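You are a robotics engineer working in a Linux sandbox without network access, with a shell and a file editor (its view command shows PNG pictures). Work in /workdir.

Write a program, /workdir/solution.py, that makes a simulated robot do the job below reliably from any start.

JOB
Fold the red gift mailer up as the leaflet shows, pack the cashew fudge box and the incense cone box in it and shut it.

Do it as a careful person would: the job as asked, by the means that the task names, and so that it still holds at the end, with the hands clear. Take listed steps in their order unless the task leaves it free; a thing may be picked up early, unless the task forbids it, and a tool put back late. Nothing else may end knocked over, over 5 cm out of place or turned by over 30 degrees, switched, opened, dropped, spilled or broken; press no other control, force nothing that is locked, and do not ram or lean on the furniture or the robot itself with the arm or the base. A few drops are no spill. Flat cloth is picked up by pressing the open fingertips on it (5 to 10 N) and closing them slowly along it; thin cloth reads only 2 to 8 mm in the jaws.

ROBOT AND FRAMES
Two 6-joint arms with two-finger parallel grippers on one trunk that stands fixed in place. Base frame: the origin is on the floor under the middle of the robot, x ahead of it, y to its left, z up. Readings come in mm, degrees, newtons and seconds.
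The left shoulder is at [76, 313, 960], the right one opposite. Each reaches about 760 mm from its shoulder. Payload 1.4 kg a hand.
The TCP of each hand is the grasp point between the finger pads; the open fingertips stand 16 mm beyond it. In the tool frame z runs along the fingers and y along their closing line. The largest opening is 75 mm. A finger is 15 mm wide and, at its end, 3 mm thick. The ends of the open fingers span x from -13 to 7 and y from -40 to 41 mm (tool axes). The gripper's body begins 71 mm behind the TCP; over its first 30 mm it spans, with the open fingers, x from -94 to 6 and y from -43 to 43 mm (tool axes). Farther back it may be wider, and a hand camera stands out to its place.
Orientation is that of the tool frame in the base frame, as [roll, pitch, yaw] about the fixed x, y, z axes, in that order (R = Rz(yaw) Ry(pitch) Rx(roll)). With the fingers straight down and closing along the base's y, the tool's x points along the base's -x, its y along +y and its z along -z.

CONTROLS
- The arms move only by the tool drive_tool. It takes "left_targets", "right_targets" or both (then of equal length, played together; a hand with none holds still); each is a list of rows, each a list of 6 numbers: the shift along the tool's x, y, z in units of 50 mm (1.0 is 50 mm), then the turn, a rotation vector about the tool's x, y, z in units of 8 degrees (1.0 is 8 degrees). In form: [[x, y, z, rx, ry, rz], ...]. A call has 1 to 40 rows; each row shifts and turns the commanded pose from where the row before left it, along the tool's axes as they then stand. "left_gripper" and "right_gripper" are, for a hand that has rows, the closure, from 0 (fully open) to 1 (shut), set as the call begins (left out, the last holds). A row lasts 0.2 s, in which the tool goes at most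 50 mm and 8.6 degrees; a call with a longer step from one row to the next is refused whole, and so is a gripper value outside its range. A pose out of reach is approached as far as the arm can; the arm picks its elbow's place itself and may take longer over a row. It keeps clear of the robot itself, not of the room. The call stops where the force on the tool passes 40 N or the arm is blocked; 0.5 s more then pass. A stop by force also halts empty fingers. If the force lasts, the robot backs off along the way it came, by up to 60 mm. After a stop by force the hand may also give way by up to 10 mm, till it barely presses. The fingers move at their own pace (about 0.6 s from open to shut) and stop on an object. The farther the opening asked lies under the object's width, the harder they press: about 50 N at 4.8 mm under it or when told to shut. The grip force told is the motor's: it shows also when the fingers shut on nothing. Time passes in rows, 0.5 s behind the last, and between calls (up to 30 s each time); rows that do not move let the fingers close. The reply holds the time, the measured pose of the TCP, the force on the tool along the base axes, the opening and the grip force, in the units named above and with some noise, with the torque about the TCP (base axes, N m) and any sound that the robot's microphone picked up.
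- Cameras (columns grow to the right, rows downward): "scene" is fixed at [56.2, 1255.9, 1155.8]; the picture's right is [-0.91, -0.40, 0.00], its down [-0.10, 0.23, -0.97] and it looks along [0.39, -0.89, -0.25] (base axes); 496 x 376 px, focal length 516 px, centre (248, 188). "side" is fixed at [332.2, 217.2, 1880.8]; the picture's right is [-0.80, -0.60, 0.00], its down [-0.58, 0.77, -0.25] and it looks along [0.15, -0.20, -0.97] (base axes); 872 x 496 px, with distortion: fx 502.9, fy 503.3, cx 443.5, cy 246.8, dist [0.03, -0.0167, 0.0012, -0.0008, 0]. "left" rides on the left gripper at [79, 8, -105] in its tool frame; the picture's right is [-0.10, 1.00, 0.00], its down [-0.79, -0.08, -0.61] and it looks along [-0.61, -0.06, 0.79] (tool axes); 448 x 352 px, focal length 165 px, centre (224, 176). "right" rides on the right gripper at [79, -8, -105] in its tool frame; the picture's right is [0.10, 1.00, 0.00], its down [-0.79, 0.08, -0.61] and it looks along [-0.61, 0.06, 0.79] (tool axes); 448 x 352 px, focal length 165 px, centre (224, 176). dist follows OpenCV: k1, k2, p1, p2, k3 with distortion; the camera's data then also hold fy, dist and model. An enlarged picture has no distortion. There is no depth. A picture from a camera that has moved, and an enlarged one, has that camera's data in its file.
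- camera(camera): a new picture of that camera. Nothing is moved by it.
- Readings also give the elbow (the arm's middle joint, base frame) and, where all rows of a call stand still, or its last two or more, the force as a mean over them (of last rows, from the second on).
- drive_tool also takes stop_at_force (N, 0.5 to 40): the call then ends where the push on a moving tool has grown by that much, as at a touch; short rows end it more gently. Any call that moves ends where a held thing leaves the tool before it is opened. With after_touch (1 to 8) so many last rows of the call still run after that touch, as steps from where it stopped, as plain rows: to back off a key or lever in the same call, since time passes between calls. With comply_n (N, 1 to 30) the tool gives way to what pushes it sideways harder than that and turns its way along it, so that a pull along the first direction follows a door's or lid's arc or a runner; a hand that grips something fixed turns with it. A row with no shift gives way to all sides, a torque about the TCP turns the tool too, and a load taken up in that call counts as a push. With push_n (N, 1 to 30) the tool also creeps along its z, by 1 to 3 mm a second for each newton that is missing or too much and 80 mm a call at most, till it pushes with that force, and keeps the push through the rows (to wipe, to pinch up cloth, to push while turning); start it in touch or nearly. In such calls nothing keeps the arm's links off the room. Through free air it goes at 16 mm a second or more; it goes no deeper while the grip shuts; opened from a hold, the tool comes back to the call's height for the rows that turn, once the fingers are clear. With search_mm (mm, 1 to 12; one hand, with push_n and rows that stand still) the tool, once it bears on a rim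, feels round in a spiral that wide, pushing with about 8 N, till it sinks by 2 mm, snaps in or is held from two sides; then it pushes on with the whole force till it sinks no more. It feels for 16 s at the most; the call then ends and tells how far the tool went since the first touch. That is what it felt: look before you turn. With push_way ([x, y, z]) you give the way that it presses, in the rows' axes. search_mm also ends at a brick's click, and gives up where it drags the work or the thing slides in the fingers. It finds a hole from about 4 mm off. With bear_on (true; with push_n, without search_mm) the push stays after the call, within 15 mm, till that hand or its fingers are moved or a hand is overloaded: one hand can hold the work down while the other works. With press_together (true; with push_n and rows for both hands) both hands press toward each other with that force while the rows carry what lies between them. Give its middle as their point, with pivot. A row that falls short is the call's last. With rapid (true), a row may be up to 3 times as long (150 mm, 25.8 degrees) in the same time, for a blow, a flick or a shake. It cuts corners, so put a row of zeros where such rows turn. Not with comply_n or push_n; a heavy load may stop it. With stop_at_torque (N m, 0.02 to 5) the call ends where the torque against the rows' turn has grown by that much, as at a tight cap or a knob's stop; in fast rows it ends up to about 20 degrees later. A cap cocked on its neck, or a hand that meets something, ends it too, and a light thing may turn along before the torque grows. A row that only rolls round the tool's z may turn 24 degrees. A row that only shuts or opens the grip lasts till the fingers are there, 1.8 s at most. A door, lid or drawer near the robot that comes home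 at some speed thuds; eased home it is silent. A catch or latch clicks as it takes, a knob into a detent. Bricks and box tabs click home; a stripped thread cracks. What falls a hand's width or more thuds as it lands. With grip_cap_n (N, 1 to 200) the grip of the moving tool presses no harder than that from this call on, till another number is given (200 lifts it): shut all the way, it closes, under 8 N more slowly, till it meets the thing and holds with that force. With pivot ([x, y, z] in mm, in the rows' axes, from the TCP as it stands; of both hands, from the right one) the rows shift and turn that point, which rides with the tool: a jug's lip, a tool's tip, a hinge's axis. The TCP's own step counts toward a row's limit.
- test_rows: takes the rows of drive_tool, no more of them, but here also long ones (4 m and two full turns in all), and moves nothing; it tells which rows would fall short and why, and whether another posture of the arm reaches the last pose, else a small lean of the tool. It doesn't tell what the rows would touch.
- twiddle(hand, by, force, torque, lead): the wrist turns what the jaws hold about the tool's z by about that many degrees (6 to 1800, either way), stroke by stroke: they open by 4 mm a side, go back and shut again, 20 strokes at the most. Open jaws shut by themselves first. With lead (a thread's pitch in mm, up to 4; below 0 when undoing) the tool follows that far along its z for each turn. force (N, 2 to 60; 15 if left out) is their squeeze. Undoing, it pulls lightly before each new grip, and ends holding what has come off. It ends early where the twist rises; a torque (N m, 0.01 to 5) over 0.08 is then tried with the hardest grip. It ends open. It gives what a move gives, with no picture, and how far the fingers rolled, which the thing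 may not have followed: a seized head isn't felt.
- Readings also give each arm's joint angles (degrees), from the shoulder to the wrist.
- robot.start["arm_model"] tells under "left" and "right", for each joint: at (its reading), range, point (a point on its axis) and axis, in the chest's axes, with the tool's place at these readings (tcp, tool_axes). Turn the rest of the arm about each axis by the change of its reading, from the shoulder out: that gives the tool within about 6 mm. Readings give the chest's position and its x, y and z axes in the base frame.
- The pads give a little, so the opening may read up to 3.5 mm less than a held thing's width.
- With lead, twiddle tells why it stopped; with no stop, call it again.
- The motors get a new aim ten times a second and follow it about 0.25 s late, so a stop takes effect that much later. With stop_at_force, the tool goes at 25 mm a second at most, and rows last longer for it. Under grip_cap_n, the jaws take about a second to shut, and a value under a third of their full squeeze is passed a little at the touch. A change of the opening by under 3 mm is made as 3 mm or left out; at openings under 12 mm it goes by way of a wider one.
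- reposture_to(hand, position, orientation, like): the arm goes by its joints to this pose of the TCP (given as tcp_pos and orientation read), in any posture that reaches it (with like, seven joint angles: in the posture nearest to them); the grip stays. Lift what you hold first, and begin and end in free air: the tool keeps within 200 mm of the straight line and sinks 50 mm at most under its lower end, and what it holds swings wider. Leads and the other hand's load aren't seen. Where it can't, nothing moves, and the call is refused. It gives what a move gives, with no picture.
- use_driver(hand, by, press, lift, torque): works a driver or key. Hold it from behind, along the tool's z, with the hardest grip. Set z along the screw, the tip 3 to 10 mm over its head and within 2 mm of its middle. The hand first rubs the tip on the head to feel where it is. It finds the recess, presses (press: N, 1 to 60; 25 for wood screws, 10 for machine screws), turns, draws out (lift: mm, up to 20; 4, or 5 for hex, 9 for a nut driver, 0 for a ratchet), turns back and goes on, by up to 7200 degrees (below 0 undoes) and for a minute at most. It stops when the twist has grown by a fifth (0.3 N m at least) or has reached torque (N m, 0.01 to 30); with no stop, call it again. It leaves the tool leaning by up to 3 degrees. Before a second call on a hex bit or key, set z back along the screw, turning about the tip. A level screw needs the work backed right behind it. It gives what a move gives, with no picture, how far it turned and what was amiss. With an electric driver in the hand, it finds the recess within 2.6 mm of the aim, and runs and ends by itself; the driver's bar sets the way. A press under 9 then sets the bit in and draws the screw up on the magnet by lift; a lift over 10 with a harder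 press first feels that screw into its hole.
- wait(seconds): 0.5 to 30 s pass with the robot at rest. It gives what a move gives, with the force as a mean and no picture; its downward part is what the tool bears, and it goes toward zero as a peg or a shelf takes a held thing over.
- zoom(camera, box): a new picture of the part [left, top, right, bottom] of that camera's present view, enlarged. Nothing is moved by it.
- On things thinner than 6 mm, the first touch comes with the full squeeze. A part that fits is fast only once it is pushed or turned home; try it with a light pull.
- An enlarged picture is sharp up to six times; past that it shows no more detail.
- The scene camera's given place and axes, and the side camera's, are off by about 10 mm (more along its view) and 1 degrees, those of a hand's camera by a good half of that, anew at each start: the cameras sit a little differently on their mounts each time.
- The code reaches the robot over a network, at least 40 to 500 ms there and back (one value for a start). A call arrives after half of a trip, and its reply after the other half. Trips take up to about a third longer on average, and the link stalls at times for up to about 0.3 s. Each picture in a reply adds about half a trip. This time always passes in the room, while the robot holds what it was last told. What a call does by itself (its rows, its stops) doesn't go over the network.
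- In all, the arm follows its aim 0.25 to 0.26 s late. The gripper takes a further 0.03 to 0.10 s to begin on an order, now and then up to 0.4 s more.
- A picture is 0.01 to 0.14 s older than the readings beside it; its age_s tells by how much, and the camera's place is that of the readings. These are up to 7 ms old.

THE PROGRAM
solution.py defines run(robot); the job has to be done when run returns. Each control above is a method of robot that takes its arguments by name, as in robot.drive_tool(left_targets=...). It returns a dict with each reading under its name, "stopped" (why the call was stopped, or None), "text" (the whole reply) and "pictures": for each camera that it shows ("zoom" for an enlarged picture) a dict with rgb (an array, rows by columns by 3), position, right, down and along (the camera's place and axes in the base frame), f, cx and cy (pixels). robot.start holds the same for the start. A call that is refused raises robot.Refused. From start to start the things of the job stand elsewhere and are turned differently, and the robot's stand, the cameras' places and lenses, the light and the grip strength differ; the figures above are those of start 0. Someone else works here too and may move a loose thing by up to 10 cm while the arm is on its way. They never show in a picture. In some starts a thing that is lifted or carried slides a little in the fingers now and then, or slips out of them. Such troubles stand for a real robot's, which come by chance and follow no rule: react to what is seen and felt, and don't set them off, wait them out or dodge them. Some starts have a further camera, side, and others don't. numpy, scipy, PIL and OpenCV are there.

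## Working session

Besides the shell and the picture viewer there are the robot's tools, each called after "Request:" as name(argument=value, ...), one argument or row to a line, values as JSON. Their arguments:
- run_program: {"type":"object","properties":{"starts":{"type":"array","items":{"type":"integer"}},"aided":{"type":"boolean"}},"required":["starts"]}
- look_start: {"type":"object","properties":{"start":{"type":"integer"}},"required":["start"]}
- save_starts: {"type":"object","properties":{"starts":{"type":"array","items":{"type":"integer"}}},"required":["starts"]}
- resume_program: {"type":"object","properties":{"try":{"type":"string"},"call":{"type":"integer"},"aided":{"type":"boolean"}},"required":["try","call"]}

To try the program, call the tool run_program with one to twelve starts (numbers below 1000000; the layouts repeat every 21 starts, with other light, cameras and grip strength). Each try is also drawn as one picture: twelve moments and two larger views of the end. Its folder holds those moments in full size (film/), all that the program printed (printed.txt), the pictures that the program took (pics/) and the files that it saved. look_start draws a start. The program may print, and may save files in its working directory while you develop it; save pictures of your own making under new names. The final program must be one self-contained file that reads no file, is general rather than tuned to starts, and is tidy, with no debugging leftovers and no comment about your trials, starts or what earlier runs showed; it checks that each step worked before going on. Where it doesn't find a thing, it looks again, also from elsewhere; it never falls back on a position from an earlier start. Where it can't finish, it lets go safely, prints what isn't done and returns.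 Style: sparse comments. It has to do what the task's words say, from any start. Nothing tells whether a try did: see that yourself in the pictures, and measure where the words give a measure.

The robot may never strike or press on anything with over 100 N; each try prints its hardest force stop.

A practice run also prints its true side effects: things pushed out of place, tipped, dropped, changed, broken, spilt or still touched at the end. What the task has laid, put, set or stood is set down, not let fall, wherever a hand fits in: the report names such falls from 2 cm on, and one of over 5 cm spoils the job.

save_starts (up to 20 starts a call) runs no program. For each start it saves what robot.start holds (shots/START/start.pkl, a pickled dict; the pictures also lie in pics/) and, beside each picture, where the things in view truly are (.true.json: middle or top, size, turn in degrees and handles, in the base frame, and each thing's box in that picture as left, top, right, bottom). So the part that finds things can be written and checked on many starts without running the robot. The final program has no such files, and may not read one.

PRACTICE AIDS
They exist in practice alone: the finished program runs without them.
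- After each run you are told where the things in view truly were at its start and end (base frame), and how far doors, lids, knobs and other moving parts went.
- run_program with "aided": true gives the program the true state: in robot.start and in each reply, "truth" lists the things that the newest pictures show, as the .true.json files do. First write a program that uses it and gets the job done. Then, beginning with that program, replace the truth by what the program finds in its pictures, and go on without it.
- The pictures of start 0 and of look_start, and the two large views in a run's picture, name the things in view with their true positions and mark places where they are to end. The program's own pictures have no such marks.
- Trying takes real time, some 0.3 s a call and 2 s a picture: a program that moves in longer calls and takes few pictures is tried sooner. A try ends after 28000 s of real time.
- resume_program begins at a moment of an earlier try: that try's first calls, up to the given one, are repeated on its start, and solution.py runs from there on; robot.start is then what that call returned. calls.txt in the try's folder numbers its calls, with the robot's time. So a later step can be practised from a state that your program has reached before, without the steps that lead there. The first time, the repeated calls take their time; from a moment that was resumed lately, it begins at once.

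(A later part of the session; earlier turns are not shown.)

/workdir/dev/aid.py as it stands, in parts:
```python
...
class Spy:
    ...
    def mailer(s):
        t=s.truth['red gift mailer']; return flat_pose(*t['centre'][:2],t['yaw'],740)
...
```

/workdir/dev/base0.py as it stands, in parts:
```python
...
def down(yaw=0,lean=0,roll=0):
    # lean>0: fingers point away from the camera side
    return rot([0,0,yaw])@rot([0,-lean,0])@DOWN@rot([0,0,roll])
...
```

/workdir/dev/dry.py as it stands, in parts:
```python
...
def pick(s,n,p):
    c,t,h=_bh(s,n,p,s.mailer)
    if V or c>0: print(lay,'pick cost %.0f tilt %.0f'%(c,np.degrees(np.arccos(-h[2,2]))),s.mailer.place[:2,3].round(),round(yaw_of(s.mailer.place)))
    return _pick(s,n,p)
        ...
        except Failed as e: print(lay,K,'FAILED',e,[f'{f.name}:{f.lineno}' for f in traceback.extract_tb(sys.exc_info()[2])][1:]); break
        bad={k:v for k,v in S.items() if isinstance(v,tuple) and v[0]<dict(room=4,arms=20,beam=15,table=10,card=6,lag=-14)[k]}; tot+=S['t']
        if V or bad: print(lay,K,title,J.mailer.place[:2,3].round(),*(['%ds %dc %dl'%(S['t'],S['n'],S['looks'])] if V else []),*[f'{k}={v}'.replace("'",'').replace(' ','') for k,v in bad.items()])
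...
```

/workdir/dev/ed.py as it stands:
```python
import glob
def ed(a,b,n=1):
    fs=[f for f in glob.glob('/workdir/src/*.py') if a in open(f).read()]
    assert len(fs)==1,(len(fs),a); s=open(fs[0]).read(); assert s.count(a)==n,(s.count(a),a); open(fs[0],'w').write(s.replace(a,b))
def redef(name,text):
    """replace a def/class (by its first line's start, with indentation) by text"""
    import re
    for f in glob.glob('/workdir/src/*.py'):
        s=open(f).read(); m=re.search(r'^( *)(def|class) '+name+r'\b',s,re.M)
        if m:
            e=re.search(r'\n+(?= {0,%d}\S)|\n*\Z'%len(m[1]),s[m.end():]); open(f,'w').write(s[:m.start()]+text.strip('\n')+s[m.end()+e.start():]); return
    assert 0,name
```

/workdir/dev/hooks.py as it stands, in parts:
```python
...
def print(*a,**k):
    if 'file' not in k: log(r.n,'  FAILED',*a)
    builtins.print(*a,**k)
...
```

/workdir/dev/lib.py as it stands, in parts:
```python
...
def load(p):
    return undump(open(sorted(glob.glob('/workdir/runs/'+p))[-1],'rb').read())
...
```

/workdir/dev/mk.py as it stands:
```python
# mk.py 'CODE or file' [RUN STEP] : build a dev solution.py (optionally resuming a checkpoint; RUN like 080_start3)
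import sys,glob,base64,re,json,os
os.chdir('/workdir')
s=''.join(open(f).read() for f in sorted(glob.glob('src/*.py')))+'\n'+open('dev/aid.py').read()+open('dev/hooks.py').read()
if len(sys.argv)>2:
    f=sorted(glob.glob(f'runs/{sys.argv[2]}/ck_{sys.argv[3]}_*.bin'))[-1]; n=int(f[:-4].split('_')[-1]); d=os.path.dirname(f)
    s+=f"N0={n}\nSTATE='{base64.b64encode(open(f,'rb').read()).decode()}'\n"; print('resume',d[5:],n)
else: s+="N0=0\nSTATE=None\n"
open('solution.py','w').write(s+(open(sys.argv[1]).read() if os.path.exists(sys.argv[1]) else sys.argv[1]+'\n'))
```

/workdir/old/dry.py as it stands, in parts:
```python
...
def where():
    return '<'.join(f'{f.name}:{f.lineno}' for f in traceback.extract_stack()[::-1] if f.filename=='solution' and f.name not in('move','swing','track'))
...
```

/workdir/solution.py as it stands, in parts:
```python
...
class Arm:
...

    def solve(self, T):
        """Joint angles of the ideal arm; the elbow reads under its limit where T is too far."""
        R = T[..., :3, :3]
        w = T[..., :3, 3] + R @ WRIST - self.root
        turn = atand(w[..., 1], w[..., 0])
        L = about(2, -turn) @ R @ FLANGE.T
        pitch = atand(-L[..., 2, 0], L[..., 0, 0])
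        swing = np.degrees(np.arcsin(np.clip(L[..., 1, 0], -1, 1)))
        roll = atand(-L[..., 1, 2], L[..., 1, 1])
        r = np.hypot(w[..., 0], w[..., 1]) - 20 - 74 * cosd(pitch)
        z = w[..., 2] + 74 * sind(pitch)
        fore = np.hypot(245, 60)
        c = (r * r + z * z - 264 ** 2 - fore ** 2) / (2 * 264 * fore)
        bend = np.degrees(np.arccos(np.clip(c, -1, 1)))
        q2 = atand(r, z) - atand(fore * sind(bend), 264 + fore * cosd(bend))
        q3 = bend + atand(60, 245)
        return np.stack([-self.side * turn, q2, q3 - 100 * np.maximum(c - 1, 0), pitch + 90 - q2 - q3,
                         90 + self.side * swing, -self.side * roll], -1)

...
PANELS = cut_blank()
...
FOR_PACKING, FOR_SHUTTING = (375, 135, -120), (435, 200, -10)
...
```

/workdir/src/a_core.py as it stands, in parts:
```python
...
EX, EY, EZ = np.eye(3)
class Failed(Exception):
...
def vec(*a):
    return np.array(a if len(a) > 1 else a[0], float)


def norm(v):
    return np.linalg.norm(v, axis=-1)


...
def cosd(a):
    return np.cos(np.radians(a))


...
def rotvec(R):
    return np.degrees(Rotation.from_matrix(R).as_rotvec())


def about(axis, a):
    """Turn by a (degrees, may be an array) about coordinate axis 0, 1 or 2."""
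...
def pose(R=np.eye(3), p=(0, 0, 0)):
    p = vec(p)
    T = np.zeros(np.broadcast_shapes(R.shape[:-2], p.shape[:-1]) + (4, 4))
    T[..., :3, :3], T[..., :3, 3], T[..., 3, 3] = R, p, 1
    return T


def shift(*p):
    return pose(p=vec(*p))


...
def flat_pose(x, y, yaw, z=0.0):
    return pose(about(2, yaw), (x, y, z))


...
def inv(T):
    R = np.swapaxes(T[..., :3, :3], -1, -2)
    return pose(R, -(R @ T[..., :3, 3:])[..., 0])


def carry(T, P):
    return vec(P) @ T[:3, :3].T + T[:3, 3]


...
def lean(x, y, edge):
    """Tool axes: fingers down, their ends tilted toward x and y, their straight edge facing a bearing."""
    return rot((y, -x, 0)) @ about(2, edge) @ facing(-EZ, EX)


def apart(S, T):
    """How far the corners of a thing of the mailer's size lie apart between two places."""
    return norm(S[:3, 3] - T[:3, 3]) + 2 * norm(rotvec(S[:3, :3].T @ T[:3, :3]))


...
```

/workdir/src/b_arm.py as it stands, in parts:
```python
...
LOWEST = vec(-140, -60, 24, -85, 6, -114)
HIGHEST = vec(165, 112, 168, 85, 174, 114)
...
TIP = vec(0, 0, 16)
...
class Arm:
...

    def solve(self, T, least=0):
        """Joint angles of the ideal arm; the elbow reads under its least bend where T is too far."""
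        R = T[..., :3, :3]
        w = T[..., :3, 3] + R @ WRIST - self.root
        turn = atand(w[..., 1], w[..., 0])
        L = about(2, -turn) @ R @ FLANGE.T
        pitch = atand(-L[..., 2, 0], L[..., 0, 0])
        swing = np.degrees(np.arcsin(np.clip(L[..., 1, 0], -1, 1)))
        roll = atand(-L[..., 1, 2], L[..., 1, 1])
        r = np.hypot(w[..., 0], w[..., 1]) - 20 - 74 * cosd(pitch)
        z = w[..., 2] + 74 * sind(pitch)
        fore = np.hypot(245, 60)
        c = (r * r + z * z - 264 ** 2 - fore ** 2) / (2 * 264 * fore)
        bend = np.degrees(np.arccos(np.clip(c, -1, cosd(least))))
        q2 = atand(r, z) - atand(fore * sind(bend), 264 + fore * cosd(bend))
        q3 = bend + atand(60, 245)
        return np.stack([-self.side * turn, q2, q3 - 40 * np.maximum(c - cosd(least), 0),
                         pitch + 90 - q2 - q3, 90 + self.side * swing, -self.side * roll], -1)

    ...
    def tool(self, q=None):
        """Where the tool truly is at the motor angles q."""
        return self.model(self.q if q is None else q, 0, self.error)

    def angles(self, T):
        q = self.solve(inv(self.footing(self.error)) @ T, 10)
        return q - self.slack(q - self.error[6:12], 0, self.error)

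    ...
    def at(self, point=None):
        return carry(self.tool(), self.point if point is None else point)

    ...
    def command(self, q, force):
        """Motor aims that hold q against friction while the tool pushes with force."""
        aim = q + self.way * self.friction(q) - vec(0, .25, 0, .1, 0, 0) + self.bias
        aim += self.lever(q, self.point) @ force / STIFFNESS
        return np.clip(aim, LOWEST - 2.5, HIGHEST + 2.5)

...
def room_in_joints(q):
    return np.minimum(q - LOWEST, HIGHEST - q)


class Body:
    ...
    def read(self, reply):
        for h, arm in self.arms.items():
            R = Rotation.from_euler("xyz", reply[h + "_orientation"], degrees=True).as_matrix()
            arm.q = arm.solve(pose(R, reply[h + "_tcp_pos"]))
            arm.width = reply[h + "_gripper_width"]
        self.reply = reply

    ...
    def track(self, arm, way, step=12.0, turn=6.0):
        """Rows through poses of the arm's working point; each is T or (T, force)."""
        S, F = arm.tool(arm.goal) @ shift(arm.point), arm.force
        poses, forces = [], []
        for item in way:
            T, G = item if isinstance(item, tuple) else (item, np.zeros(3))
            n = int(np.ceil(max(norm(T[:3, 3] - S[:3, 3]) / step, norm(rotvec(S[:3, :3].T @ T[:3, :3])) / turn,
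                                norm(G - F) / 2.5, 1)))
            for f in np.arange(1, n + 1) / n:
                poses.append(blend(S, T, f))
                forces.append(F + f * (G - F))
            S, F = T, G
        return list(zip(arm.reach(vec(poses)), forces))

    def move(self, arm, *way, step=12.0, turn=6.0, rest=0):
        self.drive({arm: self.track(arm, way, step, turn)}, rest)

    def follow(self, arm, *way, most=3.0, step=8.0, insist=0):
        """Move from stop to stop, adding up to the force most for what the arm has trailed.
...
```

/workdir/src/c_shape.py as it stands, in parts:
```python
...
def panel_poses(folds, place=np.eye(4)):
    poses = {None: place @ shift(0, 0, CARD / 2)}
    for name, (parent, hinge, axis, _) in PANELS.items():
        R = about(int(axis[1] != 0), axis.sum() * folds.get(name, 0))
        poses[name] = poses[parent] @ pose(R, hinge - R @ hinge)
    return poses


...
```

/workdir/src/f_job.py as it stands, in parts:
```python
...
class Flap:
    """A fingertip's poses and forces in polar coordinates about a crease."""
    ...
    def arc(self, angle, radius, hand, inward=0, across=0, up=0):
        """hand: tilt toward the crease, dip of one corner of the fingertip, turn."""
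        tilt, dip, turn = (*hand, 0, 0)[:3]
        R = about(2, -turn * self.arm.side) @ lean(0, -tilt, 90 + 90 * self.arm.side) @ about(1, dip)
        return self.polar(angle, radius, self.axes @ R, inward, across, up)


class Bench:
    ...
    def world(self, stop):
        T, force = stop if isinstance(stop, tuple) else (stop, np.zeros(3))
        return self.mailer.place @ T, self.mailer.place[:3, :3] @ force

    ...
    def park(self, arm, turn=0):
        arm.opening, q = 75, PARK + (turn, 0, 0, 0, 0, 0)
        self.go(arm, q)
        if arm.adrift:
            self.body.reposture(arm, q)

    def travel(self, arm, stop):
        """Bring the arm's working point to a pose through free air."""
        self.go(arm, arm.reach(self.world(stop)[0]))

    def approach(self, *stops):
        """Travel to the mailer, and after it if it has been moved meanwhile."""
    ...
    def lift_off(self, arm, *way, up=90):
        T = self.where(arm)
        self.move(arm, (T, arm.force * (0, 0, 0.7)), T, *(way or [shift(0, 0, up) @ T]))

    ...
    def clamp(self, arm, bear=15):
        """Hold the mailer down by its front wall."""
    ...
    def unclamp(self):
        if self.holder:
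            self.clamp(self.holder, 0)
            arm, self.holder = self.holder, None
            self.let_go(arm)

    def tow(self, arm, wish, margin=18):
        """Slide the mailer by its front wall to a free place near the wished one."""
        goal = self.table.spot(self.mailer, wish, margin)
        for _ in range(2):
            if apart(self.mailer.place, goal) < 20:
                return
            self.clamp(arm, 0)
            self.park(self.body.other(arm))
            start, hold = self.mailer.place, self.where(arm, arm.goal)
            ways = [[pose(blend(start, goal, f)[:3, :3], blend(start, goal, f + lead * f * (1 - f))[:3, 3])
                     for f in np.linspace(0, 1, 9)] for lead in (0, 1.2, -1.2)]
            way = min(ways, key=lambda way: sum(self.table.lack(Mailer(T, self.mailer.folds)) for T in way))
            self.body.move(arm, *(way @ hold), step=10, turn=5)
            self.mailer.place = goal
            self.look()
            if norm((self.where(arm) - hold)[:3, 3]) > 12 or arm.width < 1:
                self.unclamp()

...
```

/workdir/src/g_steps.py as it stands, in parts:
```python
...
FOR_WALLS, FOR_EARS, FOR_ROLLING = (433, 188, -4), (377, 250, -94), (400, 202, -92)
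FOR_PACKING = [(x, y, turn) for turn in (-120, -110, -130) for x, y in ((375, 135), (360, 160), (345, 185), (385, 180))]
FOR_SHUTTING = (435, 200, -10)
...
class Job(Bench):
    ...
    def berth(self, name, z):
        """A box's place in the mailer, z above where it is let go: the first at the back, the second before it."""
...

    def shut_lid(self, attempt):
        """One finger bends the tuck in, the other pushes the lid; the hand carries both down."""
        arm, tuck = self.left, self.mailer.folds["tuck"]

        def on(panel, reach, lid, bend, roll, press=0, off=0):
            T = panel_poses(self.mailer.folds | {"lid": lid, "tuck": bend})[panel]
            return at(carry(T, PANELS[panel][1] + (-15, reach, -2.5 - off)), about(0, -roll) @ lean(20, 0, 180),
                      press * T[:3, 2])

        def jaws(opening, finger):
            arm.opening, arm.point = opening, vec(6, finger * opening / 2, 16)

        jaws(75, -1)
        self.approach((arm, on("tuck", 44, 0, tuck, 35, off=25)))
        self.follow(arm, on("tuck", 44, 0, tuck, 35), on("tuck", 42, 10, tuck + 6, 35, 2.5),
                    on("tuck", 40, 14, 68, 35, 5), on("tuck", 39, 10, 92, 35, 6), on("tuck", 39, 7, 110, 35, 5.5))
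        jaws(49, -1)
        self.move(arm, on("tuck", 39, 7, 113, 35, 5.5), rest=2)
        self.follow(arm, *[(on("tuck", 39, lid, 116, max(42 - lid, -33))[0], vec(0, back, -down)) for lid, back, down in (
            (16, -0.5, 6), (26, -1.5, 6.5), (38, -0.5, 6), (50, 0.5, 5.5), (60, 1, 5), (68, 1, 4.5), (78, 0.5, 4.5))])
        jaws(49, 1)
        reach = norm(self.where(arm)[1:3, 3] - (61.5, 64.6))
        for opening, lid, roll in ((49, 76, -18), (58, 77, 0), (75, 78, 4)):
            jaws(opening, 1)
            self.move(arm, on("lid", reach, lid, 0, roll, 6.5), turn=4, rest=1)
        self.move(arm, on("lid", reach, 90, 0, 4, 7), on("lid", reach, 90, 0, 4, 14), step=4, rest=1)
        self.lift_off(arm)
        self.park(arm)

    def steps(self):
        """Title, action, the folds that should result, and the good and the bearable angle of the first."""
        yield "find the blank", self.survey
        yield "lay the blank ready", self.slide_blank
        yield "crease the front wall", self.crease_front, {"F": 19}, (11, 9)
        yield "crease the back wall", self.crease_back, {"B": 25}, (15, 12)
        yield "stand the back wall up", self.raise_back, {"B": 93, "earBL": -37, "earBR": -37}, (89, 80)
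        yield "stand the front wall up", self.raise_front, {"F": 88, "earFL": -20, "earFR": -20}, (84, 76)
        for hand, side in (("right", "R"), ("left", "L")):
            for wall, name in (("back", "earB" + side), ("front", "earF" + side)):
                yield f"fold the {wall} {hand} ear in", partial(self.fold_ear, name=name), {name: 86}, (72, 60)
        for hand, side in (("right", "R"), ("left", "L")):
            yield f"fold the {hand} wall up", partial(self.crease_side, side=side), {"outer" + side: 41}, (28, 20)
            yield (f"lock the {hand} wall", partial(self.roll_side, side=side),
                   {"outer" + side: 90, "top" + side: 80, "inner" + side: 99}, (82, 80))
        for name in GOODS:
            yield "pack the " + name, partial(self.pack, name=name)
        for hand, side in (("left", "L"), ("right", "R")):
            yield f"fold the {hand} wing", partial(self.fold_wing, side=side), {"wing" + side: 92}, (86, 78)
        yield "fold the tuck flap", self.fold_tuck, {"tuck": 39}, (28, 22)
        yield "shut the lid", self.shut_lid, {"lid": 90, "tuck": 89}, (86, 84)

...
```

```bash
cd /workdir && cat > /tmp/e.py <<'E'
exec(open('/workdir/dev/ed.py').read())
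ed("[(x, y, turn) for turn in (-120, -110, -130) for x, y in ((375, 135), (360, 160), (345, 185), (385, 180))]","(390, 140, -122), (382, 165, -120), (372, 190, -116)")
redef('shut_lid','''
    def on_lid(self, panel, reach, lid, bend, roll, press=0, off=0):
        T = panel_poses(self.mailer.folds | {"lid": lid, "tuck": bend})[panel]
        return at(carry(T, PANELS[panel][1] + (-15, reach, -2.5 - off)), about(0, -roll) @ lean(20, 0, 180), press * T[:3, 2])

    def tuck_in(self):
        """One finger bends the tuck in, the other pushes the lid; the hand carries both down."""
        arm, on, tuck = self.left, self.on_lid, self.mailer.folds["tuck"]

        def jaws(opening, finger):
            arm.opening, arm.point = opening, vec(6, finger * opening / 2, 16)

        jaws(75, -1)
        self.approach((arm, on("tuck", 44, 0, tuck, 35, off=25)))
        self.follow(arm, on("tuck", 44, 0, tuck, 35), on("tuck", 42, 10, tuck + 6, 35, 2.5),
                    on("tuck", 40, 14, 68, 35, 5), on("tuck", 39, 10, 92, 35, 6), on("tuck", 39, 7, 110, 35, 5.5))
        jaws(49, -1)
        self.move(arm, on("tuck", 39, 7, 113, 35, 5.5), rest=2)
        self.follow(arm, *[(on("tuck", 39, lid, 116, max(42 - lid, -33))[0], vec(0, back, -down)) for lid, back, down in (
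            (16, -0.5, 6), (26, -1.5, 6.5), (38, -0.5, 6), (50, 0.5, 5.5), (60, 1, 5), (68, 1, 4.5), (78, 0.5, 4.5))])
        jaws(49, 1)
        reach = norm(self.where(arm)[1:3, 3] - (61.5, 64.6))
        for opening, lid, roll in ((49, 76, -18), (58, 77, 0), (75, 78, 4)):
            jaws(opening, 1)
            self.move(arm, on("lid", reach, lid, 0, roll, 6.5), turn=4, rest=1)
        return reach

    def shut_lid(self, attempt):
        arm, lid = self.left, self.mailer.folds["lid"]
        self.tow(arm, FOR_SHUTTING) if lid < 20 else None
        if lid > 70:
            reach, arm.opening, arm.point = 105, 0, TIP
            self.approach((arm, self.on_lid("lid", reach, lid, 0, 0, off=40)))
        else:
            self.unclamp()
            reach = self.tuck_in()
        self.move(arm, *[self.on_lid("lid", reach, 90, 0, 4, press) for press in (7, 14 + 2 * attempt)], step=4, rest=1)
        self.lift_off(arm)
        self.park(arm)
''')
ed('''        self.tow(arm, FOR_SHUTTING) if lid < 20 else None
''','''        if lid < 20:
            self.tow(arm, FOR_SHUTTING, within=35)
''')
ed("def tow(self, arm, wish, margin=18):","def tow(self, arm, wish, margin=18, within=20):")
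ed("            if apart(self.mailer.place, goal) < 20:\n                return\n            self.clamp(arm, 0)","            if apart(self.mailer.place, goal) < within:\n                return\n            self.clamp(arm, 0)")
E
python3 /tmp/e.py && sed -i 's/if V or c>0: print/if V or c>130: print/; s/room=4,arms=20,beam=15,table=10,card=6,lag=-14/room=1,arms=12,beam=8,table=6,card=0,lag=-14/' dev/dry.py && time (PERT=1 python3 dev/dry.py 0 1 2 4 7 9 14 > /tmp/a.txt 2>&1 & PERT=2 python3 dev/dry.py 5 7 8 13 14 16 19  > /tmp/b.txt 2>&1; wait; cat /tmp/a.txt /tmp/b.txt | cut -c1-190| sed 's/pack the//; s/pick cost//' )
```

```text
0 4 stand the back wall up [429. 189.] card=(-1,rplate,F,lift_off)
0 5 stand the front wall up [429. 189.] arms=(11,plate,f2,lift_off)
0 11 lock the right wall [405. 201.] card=(-3,rf3,wingR,roll_side)
0 13 lock the left wall [405. 201.] card=(-8,lj5,tuck,roll_side)
1 3 crease the back wall [433. 189.] room=(-4,l4,scoop)
1 4 stand the back wall up [433. 189.] card=(-1,rplate,F,lift_off)
1 5 stand the front wall up [433. 189.] arms=(11,plate,f2,lift_off) card=(-3,lj4,tuck,lift_off)
1 11 lock the right wall [408. 204.] card=(-3,rf3,wingR,roll_side)
1 13 lock the left wall [408. 204.] card=(-8,lj5,tuck,roll_side)
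1 15  incense cone box [440. 165.] card=(-2,rj5,tuck,set_down)
2 5 stand the front wall up [439. 187.] arms=(11,plate,f2,lift_off)
2 11 lock the right wall [403. 212.] card=(-3,rf3,lid,roll_side)
2 13 lock the left wall [403. 212.] card=(-7,lj5,tuck,roll_side)
2  148 tilt 34 [376. 188.] -113
4 5 stand the front wall up [436. 185.] arms=(11,plate,f2,lift_off) card=(-1,lj4,tuck,lift_off)
4 11 lock the right wall [409. 203.] card=(-3,rf3,wingR,roll_side)
4 13 lock the left wall [409. 203.] card=(-8,lj5,tuck,roll_side)
7 5 stand the front wall up [434. 188.] arms=(11,plate,f2,lift_off)
7 11 lock the right wall [402. 197.] card=(-3,rf3,wingR,roll_side)
7 13 lock the left wall [402. 197.] card=(-8,lj5,tuck,roll_side)
9 4 stand the back wall up [434. 184.] card=(-1,rplate,F,press_on)
9 11 lock the right wall [399. 201.] card=(-3,rf3,wingR,roll_side)
9 13 lock the left wall [399. 201.] card=(-8,lj5,tuck,roll_side)
14 1 lay the blank ready [429. 192.] lag=(-15,l,slide_blank)
14 3 FAILED a place is beyond the left arm's reach ['crease_back:1507', 'scoop:1475', 'move:1274', 'move:372', 'track:369', 'reach:241']
5 5 stand the front wall up [427. 187.] arms=(11,plate,f2,lift_off) card=(-1,lj4,tuck,lift_off)
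5 11 lock the right wall [398. 199.] card=(-3,rf3,lid,roll_side)
5 13 lock the left wall [398. 199.] card=(-8,lj5,tuck,roll_side)
7 3 crease the back wall [433. 176.] room=(-2,l4,scoop)
7 5 stand the front wall up [433. 176.] arms=(11,plate,plate,lift_off) card=(-3,lj4,tuck,lift_off)
7 8 fold the back left ear in [376. 290.] room=(0,r3,clamp)
7 10 fold the right wall up [376. 290.] room=(0,r3,clamp)
7 11 lock the right wall [398. 205.] card=(-3,rf3,wingR,roll_side)
7 13 lock the left wall [398. 205.] card=(-8,lj5,tuck,roll_side)
8 3 crease the back wall [434. 194.] room=(-2,l4,scoop)
8 4 stand the back wall up [434. 194.] card=(-1,rplate,F,lift_off)
8 5 stand the front wall up [434. 194.] arms=(11,plate,f2,lift_off)
8 11 lock the right wall [396. 206.] card=(-3,rf3,wingR,roll_side)
8 13 lock the left wall [396. 206.] card=(-8,lj5,tuck,roll_side)
13 1 lay the blank ready [431. 188.] lag=(-16,l,slide_blank)
13 5 stand the front wall up [431. 188.] arms=(11,plate,f2,lift_off)
13 11 lock the right wall [399. 203.] card=(-3,rf3,wingR,roll_side)
13 13 lock the left wall [399. 203.] card=(-8,lj5,tuck,roll_side)
14 3 FAILED a place is beyond the left arm's reach ['crease_back:1507', 'scoop:1475', 'move:1274', 'move:372', 'track:369', 'reach:241']
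16 5 stand the front wall up [421. 185.] arms=(11,plate,f2,lift_off)
16 11 lock the right wall [405. 205.] card=(-3,rf3,wingR,roll_side)
16 13 lock the left wall [405. 205.] card=(-8,lj5,tuck,roll_side)
19 3 crease the back wall [439. 186.] room=(-2,l4,scoop)
19 11 lock the right wall [398. 204.] card=(-3,rf3,wingR,roll_side)
19 13 lock the left wall [398. 204.] card=(-8,lj5,tuck,roll_side)
real	3m52.102s
user	7m15.898s
sys	0m15.393s
```

```bash
cd /workdir && cat > /tmp/e.py <<'E'
exec(open('/workdir/dev/ed.py').read())
ed('''    def solve(self, T, least=0):
        """Joint angles of the ideal arm; the elbow reads under its least bend where T is too far."""''','''    def solve(self, T):
        """Joint angles of the ideal arm; the elbow reads under its limit where T is too far."""''')
ed("np.arccos(np.clip(c, -1, cosd(least))))\n        q2","np.arccos(np.clip(c, -1, 1)))\n        q2")
ed("q3 - 40 * np.maximum(c - cosd(least), 0),\n                         pitch + 90 - q2 - q3, 90 +","q3 - 100 * np.maximum(c - 1, 0), pitch + 90 - q2 - q3,\n                         90 +")
ed("@ T, 10)","@ T)")
redef('reach','''
    def reach(self, poses):
        """Motor angles that put the working point at the poses; at a joint's limit the hand leans a little."""
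        def miss(q, T):
            D = inv(T) @ self.tool(q) @ shift(self.point)
            return np.r_[D[:3, 3], 0.3 * rotvec(D[:3, :3])]

        angles = self.angles(vec(poses) @ shift(-self.point))
        for q, T in zip(angles, poses):
            if room_in_joints(q).min() < 1:
                fit = least_squares(miss, np.clip(q, LOWEST + 2, HIGHEST - 2), args=(T,), bounds=(LOWEST + 1, HIGHEST - 1),
                                    ftol=1e-3)
                if norm(fit.fun) > 4.5:
                    raise Failed(f"a place is beyond the {self.name} arm's reach")
                q[:] = fit.x
        return angles
''')
ed("arm.reach(vec(poses))","arm.reach(poses)")
ed("arm.reach(self.world(stop)[0])","arm.reach([self.world(stop)[0]])[0]")
E
python3 /tmp/e.py; cat > /tmp/v.py <<'E'
exec(open('/workdir/dev/lib.py').read())
st=pickle.load(open('/workdir/shots/0/start.pkl','rb')); print(st['arm_model']['right']['range'])
J=load('081_start5/ck_14_*'); J.laid=CORNERS; a=J.right; a.point=TIP; M=flat_pose(398,141,-120,J.table.z)
for tilt in (22,28,34):
  q=a.angles(M@shift(-8,0,0)@J.berth(FIRST,0)@pose(lean(-tilt,0,0),(-4,0,7.5))@shift(-TIP)); print(q, a.command(q,-3*EZ))
a=L; a.opening, a.point = 75, vec(-5, 37.5, 16)
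for place in ((433,188,-4),(433,188,-9),(433,188,1)):
 for along in (-40,0):
  f=Flap(a,{},'B',along)
  for h in ((5,),(15,-25,0),(30,-24,-6),(46,-20,-10),(58,-18,-8),(58,-18,0)):
    print(place,along,h,a.angles(flat_pose(*place,740)@f.arc(0,236,h,up=12)[0]@shift(-a.point)).round()) if place[2]==-4 or h[0]>50 else 0
E
python3 /tmp/v.py; sed -n '446,448p' runs/081_start5/calls.txt | cut -c1-300
```

```text
[[-148.0, 173.0], [-88.0, 118.0], [0.0, 0.0], [2.0, 175.0], [-88.0, 88.0], [2.0, 178.0], [-118.0, 118.0]]
[ 57.   63.1  57.3  31.8 109.8 -12.8] [ 57.4  65.8  57.   33.9 109.5 -13.2]
[ 56.8  56.9  71.5  17.6 108.5 -14.9] [ 57.1  59.6  71.2  20.1 108.3 -15.3]
[ 56.4  52.7  82.5   4.6 106.8 -16.9] [ 56.8  55.3  82.2   7.5 106.8 -17.3]
(433, 188, -4) -40 (5,) [-23.  46.  88.  48.  85. -27.]
(433, 188, -4) -40 (15, -25, 0) [-33.  34. 111.  21.  64. -30.]
(433, 188, -4) -40 (30, -24, -6) [-38.  41. 101.  34.  52. -28.]
(433, 188, -4) -40 (46, -20, -10) [-43.  53.  83.  55.  41. -33.]
(433, 188, -4) -40 (58, -18, -8) [-45.  69.  59.  82.  35. -46.]
(433, 188, -4) -40 (58, -18, 0) [-43.  77.  43.  97.  39. -56.]
(433, 188, -4) 0 (5,) [-20.  53.  74.  54.  85. -25.]
(433, 188, -4) 0 (15, -25, 0) [-29.  39. 102.  24.  64. -27.]
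(433, 188, -4) 0 (30, -24, -6) [-34.  46.  92.  35.  53. -23.]
(433, 188, -4) 0 (46, -20, -10) [-39.  58.  73.  56.  41. -27.]
(433, 188, -4) 0 (58, -18, -8) [-41.  76.  44.  85.  34. -41.]
(433, 188, -4) 0 (58, -18, 0) [-40.  91.   8. 109.  37. -51.]
(433, 188, -9) -40 (58, -18, -8) [-42.  81.  34.  97.  37. -49.]
(433, 188, -9) -40 (58, -18, 0) [-41.  92.   3. 114.  40. -58.]
(433, 188, -9) 0 (58, -18, -8) [-38.  91.   3. 104.  35. -44.]
(433, 188, -9) 0 (58, -18, 0) [-37.  91. -17. 111.  38. -54.]
(433, 188, 1) -40 (58, -18, -8) [-48.  61.  76.  71.  34. -43.]
(433, 188, 1) -40 (58, -18, 0) [-46.  67.  64.  84.  38. -53.]
(433, 188, 1) 0 (58, -18, -8) [-44.  66.  65.  72.  33. -38.]
(433, 188, 1) 0 (58, -18, 0) [-43.  74.  49.  89.  36. -48.]
446 955.8 s drive_tool
447 957.9 s drive_tool
448 960.6 s drive_tool
```

```bash
cd /workdir && sed -i 's/card=0,lag=-14/card=-9,lag=-17/; s/room=1,arms=12/room=0,arms=10/' dev/dry.py && time (PERT=1 python3 dev/dry.py 14 1 7 > /tmp/a.txt 2>&1 & PERT=2 python3 dev/dry.py 14 19 8  > /tmp/b.txt 2>&1; wait; cat /tmp/a.txt /tmp/b.txt | cut -c1-190 ); python3 dev/mk.py 'TRIES=3'
```

```text
real	1m58.309s
user	3m42.405s
sys	0m7.251s
```

Request:
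run_program(
  starts=[111,113,114,115,116,117,118,119,121,124,125,106],
  aided=true,
)

```text
start 111: the program ran to its end; ended at 1535 s after 737 calls; force stops 0; side effects: none; picture: runs/082_start111/film.png
truly, at the start (base frame, mm): red gift mailer middle [387.0, 230.0, 741.0], turned -92.0 degrees; cashew fudge box middle [464.0, -158.0, 753.0], turned 135.0 degrees; red gift mailer inside top [391.0, 230.0, 743.0], turned -92.0 degrees; incense cone box middle [400.0, -227.0, 752.0], turned 140.0 degrees; red gift mailer front wall middle [295.0, 233.0, 741.0], turned to 0.0 degrees (shut 90.0, open 0.0); red gift mailer left front ear middle [299.0, 360.0, 741.0], turned to -0.0 degrees (shut 90.0, open 0.0); red gift mailer right front ear middle [292.0, 106.0, 741.0], turned to -0.0 degrees (shut 90.0, open 0.0); red gift mailer left outer wall middle [391.0, 365.0, 741.0], turned to 0.0 degrees (shut 90.0, open 0.0); red gift mailer right outer wall middle [383.0, 95.0, 741.0], turned to 0.0 degrees (shut 90.0, open 0.0); red gift mailer back wall middle [480.0, 227.0, 741.0], turned to -0.0 degrees (shut 90.0, open 0.0); red gift mailer left wall top middle [392.0, 400.0, 741.0], turned to 0.0 degrees (shut 90.0, open 0.0); red gift mailer right wall top middle [382.0, 60.0, 741.0], turned to 0.0 degrees (shut 90.0, open 0.0); red gift mailer left back ear middle [483.0, 355.0, 741.0], turned to 0.0 degrees (shut 90.0, open 0.0); red gift mailer left inner wall middle [393.0, 434.0, 741.0], turned to 0.0 degrees (shut 90.0, open 0.0); red gift mailer right back ear middle [475.0, 100.0, 741.0], turned to 0.0 degrees (shut 90.0, open 0.0); red gift mailer right inner wall middle [381.0, 26.0, 741.0], turned to 0.0 degrees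 (shut 90.0, open 0.0)
truly, at the end (base frame, mm): red gift mailer middle [441.0, 199.0, 741.0], turned -11.0 degrees; cashew fudge box middle [453.0, 219.0, 752.0], turned -11.0 degrees; red gift mailer inside top [442.0, 203.0, 743.0], turned -11.0 degrees; incense cone box middle [459.0, 195.0, 769.0], turned -12.0 degrees; red gift mailer left wall top middle [343.0, 219.0, 805.0], turned to 81.0 degrees (shut 90.0, open 0.0); red gift mailer left back ear middle [349.0, 252.0, 771.0], turned to 89.6 degrees (shut 90.0, open 0.0); red gift mailer left lid wing middle [351.0, 217.0, 779.0], turned to 92.2 degrees (shut 90.0, open 0.0); red gift mailer left outer wall middle [339.0, 219.0, 773.0], turned to 89.6 degrees (shut 90.0, open 0.0); red gift mailer left inner wall middle [346.0, 218.0, 775.0], turned to 98.2 degrees (shut 90.0, open 0.0); red gift mailer left front ear middle [336.0, 185.0, 772.0], turned to 89.5 degrees (shut 90.0, open 0.0); red gift mailer lid middle [441.0, 200.0, 802.0], turned to 91.0 degrees (shut 90.0, open 0.0); red gift mailer back wall middle [453.0, 259.0, 773.0], turned to 91.2 degrees (shut 90.0, open 0.0); red gift mailer tuck flap middle [429.0, 141.0, 772.0], turned to 88.6 degrees (shut 90.0, open 0.0); red gift mailer front wall middle [429.0, 139.0, 773.0], turned to 89.2 degrees (shut 90.0, open 0.0); gold gift tray middle [434.0, -190.0, 746.0], turned 137.0 degrees; red gift mailer right wall top middle [539.0, 180.0, 805.0], turned to 80.6 degrees (shut 90.0, open 0.0)
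truly, parts that move: red gift mailer front wall turns from 90 (shut) to 0 (open) degrees: 0 at the start, 0 to 154.1 on the way, 89.2 at the end; red gift mailer left front ear turns from 90 (shut) to 0 (open) degrees: -0 at the start, -46.1 to 163.7 on the way, 89.5 at the end; red gift mailer right front ear turns from 90 (shut) to 0 (open) degrees: -0 at the start, -46.1 to 165.6 on the way, 89.6 at the end; red gift mailer left outer wall turns from 90 (shut) to 0 (open) degrees: 0 at the start, 0 to 90.4 on the way, 89.6 at the end; red gift mailer right outer wall turns from 90 (shut) to 0 (open) degrees: 0 at the start, 0 to 90.4 on the way, 89.6 at the end; red gift mailer back wall turns from 90 (shut) to 0 (open) degrees: -0 at the start, -0 to 159.8 on the way, 91.2 at the end; red gift mailer left wall top turns from 90 (shut) to 0 (open) degrees: 0 at the start, 0 to 99.1 on the way, 81 at the end; red gift mailer right wall top turns from 90 (shut) to 0 (open) degrees: 0 at the start, 0 to 98.1 on the way, 80.6 at the end
pack the cashew fudge box: the box does not lie well in the mailer

start 113: the program ran to its end; ended at 1181 s after 629 calls; force stops 0; side effects: none; picture: runs/082_start113/film.png
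truly, at the start (base frame, mm): red gift mailer middle [449.0, 131.0, 741.0], turned -61.0 degrees; cashew fudge box middle [326.0, -264.0, 753.0], turned -93.0 degrees; red gift mailer inside top [452.0, 133.0, 743.0], turned -61.0 degrees; incense cone box middle [419.0, -266.0, 752.0], turned -88.0 degrees; red gift mailer front wall middle [368.0, 85.0, 741.0], turned to 0.0 degrees (shut 90.0, open 0.0); red gift mailer left front ear middle [306.0, 197.0, 741.0], turned to -0.0 degrees (shut 90.0, open 0.0); red gift mailer left outer wall middle [382.0, 248.0, 741.0], turned to 0.0 degrees (shut 90.0, open 0.0); red gift mailer right front ear middle [432.0, -25.0, 741.0], turned to -0.0 degrees (shut 90.0, open 0.0); red gift mailer left wall top middle [365.0, 279.0, 741.0], turned to 0.0 degrees (shut 90.0, open 0.0); red gift mailer left inner wall middle [348.0, 309.0, 741.0], turned to 0.0 degrees (shut 90.0, open 0.0); gold gift tray middle [371.0, -265.0, 746.0], turned -91.0 degrees; red gift mailer right outer wall middle [515.0, 13.0, 741.0], turned to 0.0 degrees (shut 90.0, open 0.0); red gift mailer back wall middle [530.0, 177.0, 741.0], turned to -0.0 degrees (shut 90.0, open 0.0); red gift mailer left back ear middle [466.0, 287.0, 741.0], turned to 0.0 degrees (shut 90.0, open 0.0); red gift mailer right wall top middle [532.0, -17.0, 741.0], turned to 0.0 degrees (shut 90.0, open 0.0); red gift mailer right back ear middle [591.0, 65.0, 741.0], turned to 0.0 degrees (shut 90.0, open 0.0)
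truly, at the end (base frame, mm): red gift mailer middle [400.0, 210.0, 741.0], turned -91.0 degrees; cashew fudge box middle [429.0, 196.0, 752.0], turned -90.0 degrees; red gift mailer inside top [404.0, 210.0, 743.0], turned -91.0 degrees; incense cone box middle [371.0, 198.0, 751.0], turned 92.0 degrees; red gift mailer tuck flap middle [455.0, 209.0, 952.0], turned to -1.4 degrees (shut 90.0, open 0.0); red gift mailer left lid wing middle [435.0, 301.0, 864.0], turned to 91.4 degrees (shut 90.0, open 0.0); red gift mailer left wall top middle [401.0, 310.0, 805.0], turned to 81.7 degrees (shut 90.0, open 0.0); red gift mailer lid middle [458.0, 209.0, 864.0], turned to 1.5 degrees (shut 90.0, open 0.0); red gift mailer left front ear middle [367.0, 310.0, 772.0], turned to 89.6 degrees (shut 90.0, open 0.0); red gift mailer front wall middle [338.0, 210.0, 773.0], turned to 90.3 degrees (shut 90.0, open 0.0); red gift mailer left inner wall middle [401.0, 306.0, 774.0], turned to 97.5 degrees (shut 90.0, open 0.0); red gift mailer left outer wall middle [401.0, 313.0, 773.0], turned to 89.6 degrees (shut 90.0, open 0.0); red gift mailer left back ear middle [434.0, 309.0, 771.0], turned to 89.6 degrees (shut 90.0, open 0.0); gold gift tray middle [371.0, -265.0, 746.0], turned -91.0 degrees; red gift mailer right lid wing middle [444.0, 98.0, 865.0], turned to 34.9 degrees (shut 90.0, open 0.0); red gift mailer right wall top middle [399.0, 109.0, 805.0], turned to 80.5 degrees (shut 90.0, open 0.0)
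truly, parts that move: red gift mailer front wall turns from 90 (shut) to 0 (open) degrees: 0 at the start, 0 to 149.1 on the way, 90.3 at the end; red gift mailer left front ear turns from 90 (shut) to 0 (open) degrees: -0 at the start, -28.2 to 165.3 on the way, 89.6 at the end; red gift mailer left outer wall turns from 90 (shut) to 0 (open) degrees: 0 at the start, 0 to 90.4 on the way, 89.6 at the end; red gift mailer right front ear turns from 90 (shut) to 0 (open) degrees: -0 at the start, -28.2 to 160.9 on the way, 89.6 at the end; red gift mailer left wall top turns from 90 (shut) to 0 (open) degrees: 0 at the start, 0 to 99.7 on the way, 81.7 at the end; red gift mailer left inner wall turns from 90 (shut) to 0 (open) degrees: 0 at the start, 0 to 109.2 on the way, 97.5 at the end; red gift mailer right outer wall turns from 90 (shut) to 0 (open) degrees: 0 at the start, 0 to 90.4 on the way, 89.6 at the end; red gift mailer back wall turns from 90 (shut) to 0 (open) degrees: -0 at the start, -0 to 155.6 on the way, 90.8 at the end

start 114: the program ran to its end; ended at 1493 s after 762 calls; force stops 0; side effects: none; picture: runs/082_start114/film.png
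truly, at the start (base frame, mm): red gift mailer middle [415.0, 355.0, 741.0], turned -148.0 degrees; cashew fudge box middle [334.0, -117.0, 753.0], turned -99.0 degrees; red gift mailer inside top [417.0, 351.0, 743.0], turned -148.0 degrees; incense cone box middle [427.0, -128.0, 752.0], turned -94.0 degrees; red gift mailer right outer wall middle [300.0, 284.0, 741.0], turned to 0.0 degrees (shut 90.0, open 0.0); red gift mailer right wall top middle [270.0, 266.0, 741.0], turned to 0.0 degrees (shut 90.0, open 0.0); red gift mailer back wall middle [464.0, 275.0, 741.0], turned to -0.0 degrees (shut 90.0, open 0.0); red gift mailer right back ear middle [355.0, 210.0, 741.0], turned to 0.0 degrees (shut 90.0, open 0.0); red gift mailer front wall middle [366.0, 434.0, 741.0], turned to 0.0 degrees (shut 90.0, open 0.0); red gift mailer right front ear middle [258.0, 366.0, 741.0], turned to -0.0 degrees (shut 90.0, open 0.0); red gift mailer right inner wall middle [241.0, 248.0, 741.0], turned to 0.0 degrees (shut 90.0, open 0.0); gold gift tray middle [379.0, -122.0, 746.0], turned -97.0 degrees; red gift mailer right lid wing middle [414.0, 136.0, 741.0], turned to 0.0 degrees (shut 90.0, open 0.0); red gift mailer lid middle [512.0, 198.0, 741.0], turned to 0.0 degrees (shut 90.0, open 0.0); red gift mailer left outer wall middle [530.0, 426.0, 741.0], turned to 0.0 degrees (shut 90.0, open 0.0); red gift mailer left back ear middle [572.0, 344.0, 741.0], turned to 0.0 degrees (shut 90.0, open 0.0)
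truly, at the end (base frame, mm): red gift mailer middle [436.0, 185.0, 741.0], turned -10.0 degrees; cashew fudge box middle [447.0, 216.0, 752.0], turned -9.0 degrees; red gift mailer inside top [437.0, 189.0, 743.0], turned -10.0 degrees; incense cone box middle [447.0, 156.0, 751.0], turned -8.0 degrees; red gift mailer left wall top middle [337.0, 202.0, 805.0], turned to 81.2 degrees (shut 90.0, open 0.0); red gift mailer left back ear middle [343.0, 235.0, 771.0], turned to 89.6 degrees (shut 90.0, open 0.0); red gift mailer left lid wing middle [346.0, 201.0, 779.0], turned to 90.2 degrees (shut 90.0, open 0.0); red gift mailer left outer wall middle [334.0, 203.0, 773.0], turned to 89.6 degrees (shut 90.0, open 0.0); red gift mailer left inner wall middle [341.0, 202.0, 775.0], turned to 98.1 degrees (shut 90.0, open 0.0); red gift mailer left front ear middle [331.0, 168.0, 772.0], turned to 89.5 degrees (shut 90.0, open 0.0); red gift mailer lid middle [436.0, 185.0, 802.0], turned to 91.0 degrees (shut 90.0, open 0.0); red gift mailer back wall middle [447.0, 245.0, 773.0], turned to 91.2 degrees (shut 90.0, open 0.0); red gift mailer tuck flap middle [426.0, 127.0, 772.0], turned to 88.6 degrees (shut 90.0, open 0.0); red gift mailer front wall middle [425.0, 124.0, 773.0], turned to 89.2 degrees (shut 90.0, open 0.0); gold gift tray middle [379.0, -122.0, 746.0], turned -97.0 degrees; red gift mailer right wall top middle [535.0, 167.0, 805.0], turned to 80.8 degrees (shut 90.0, open 0.0)
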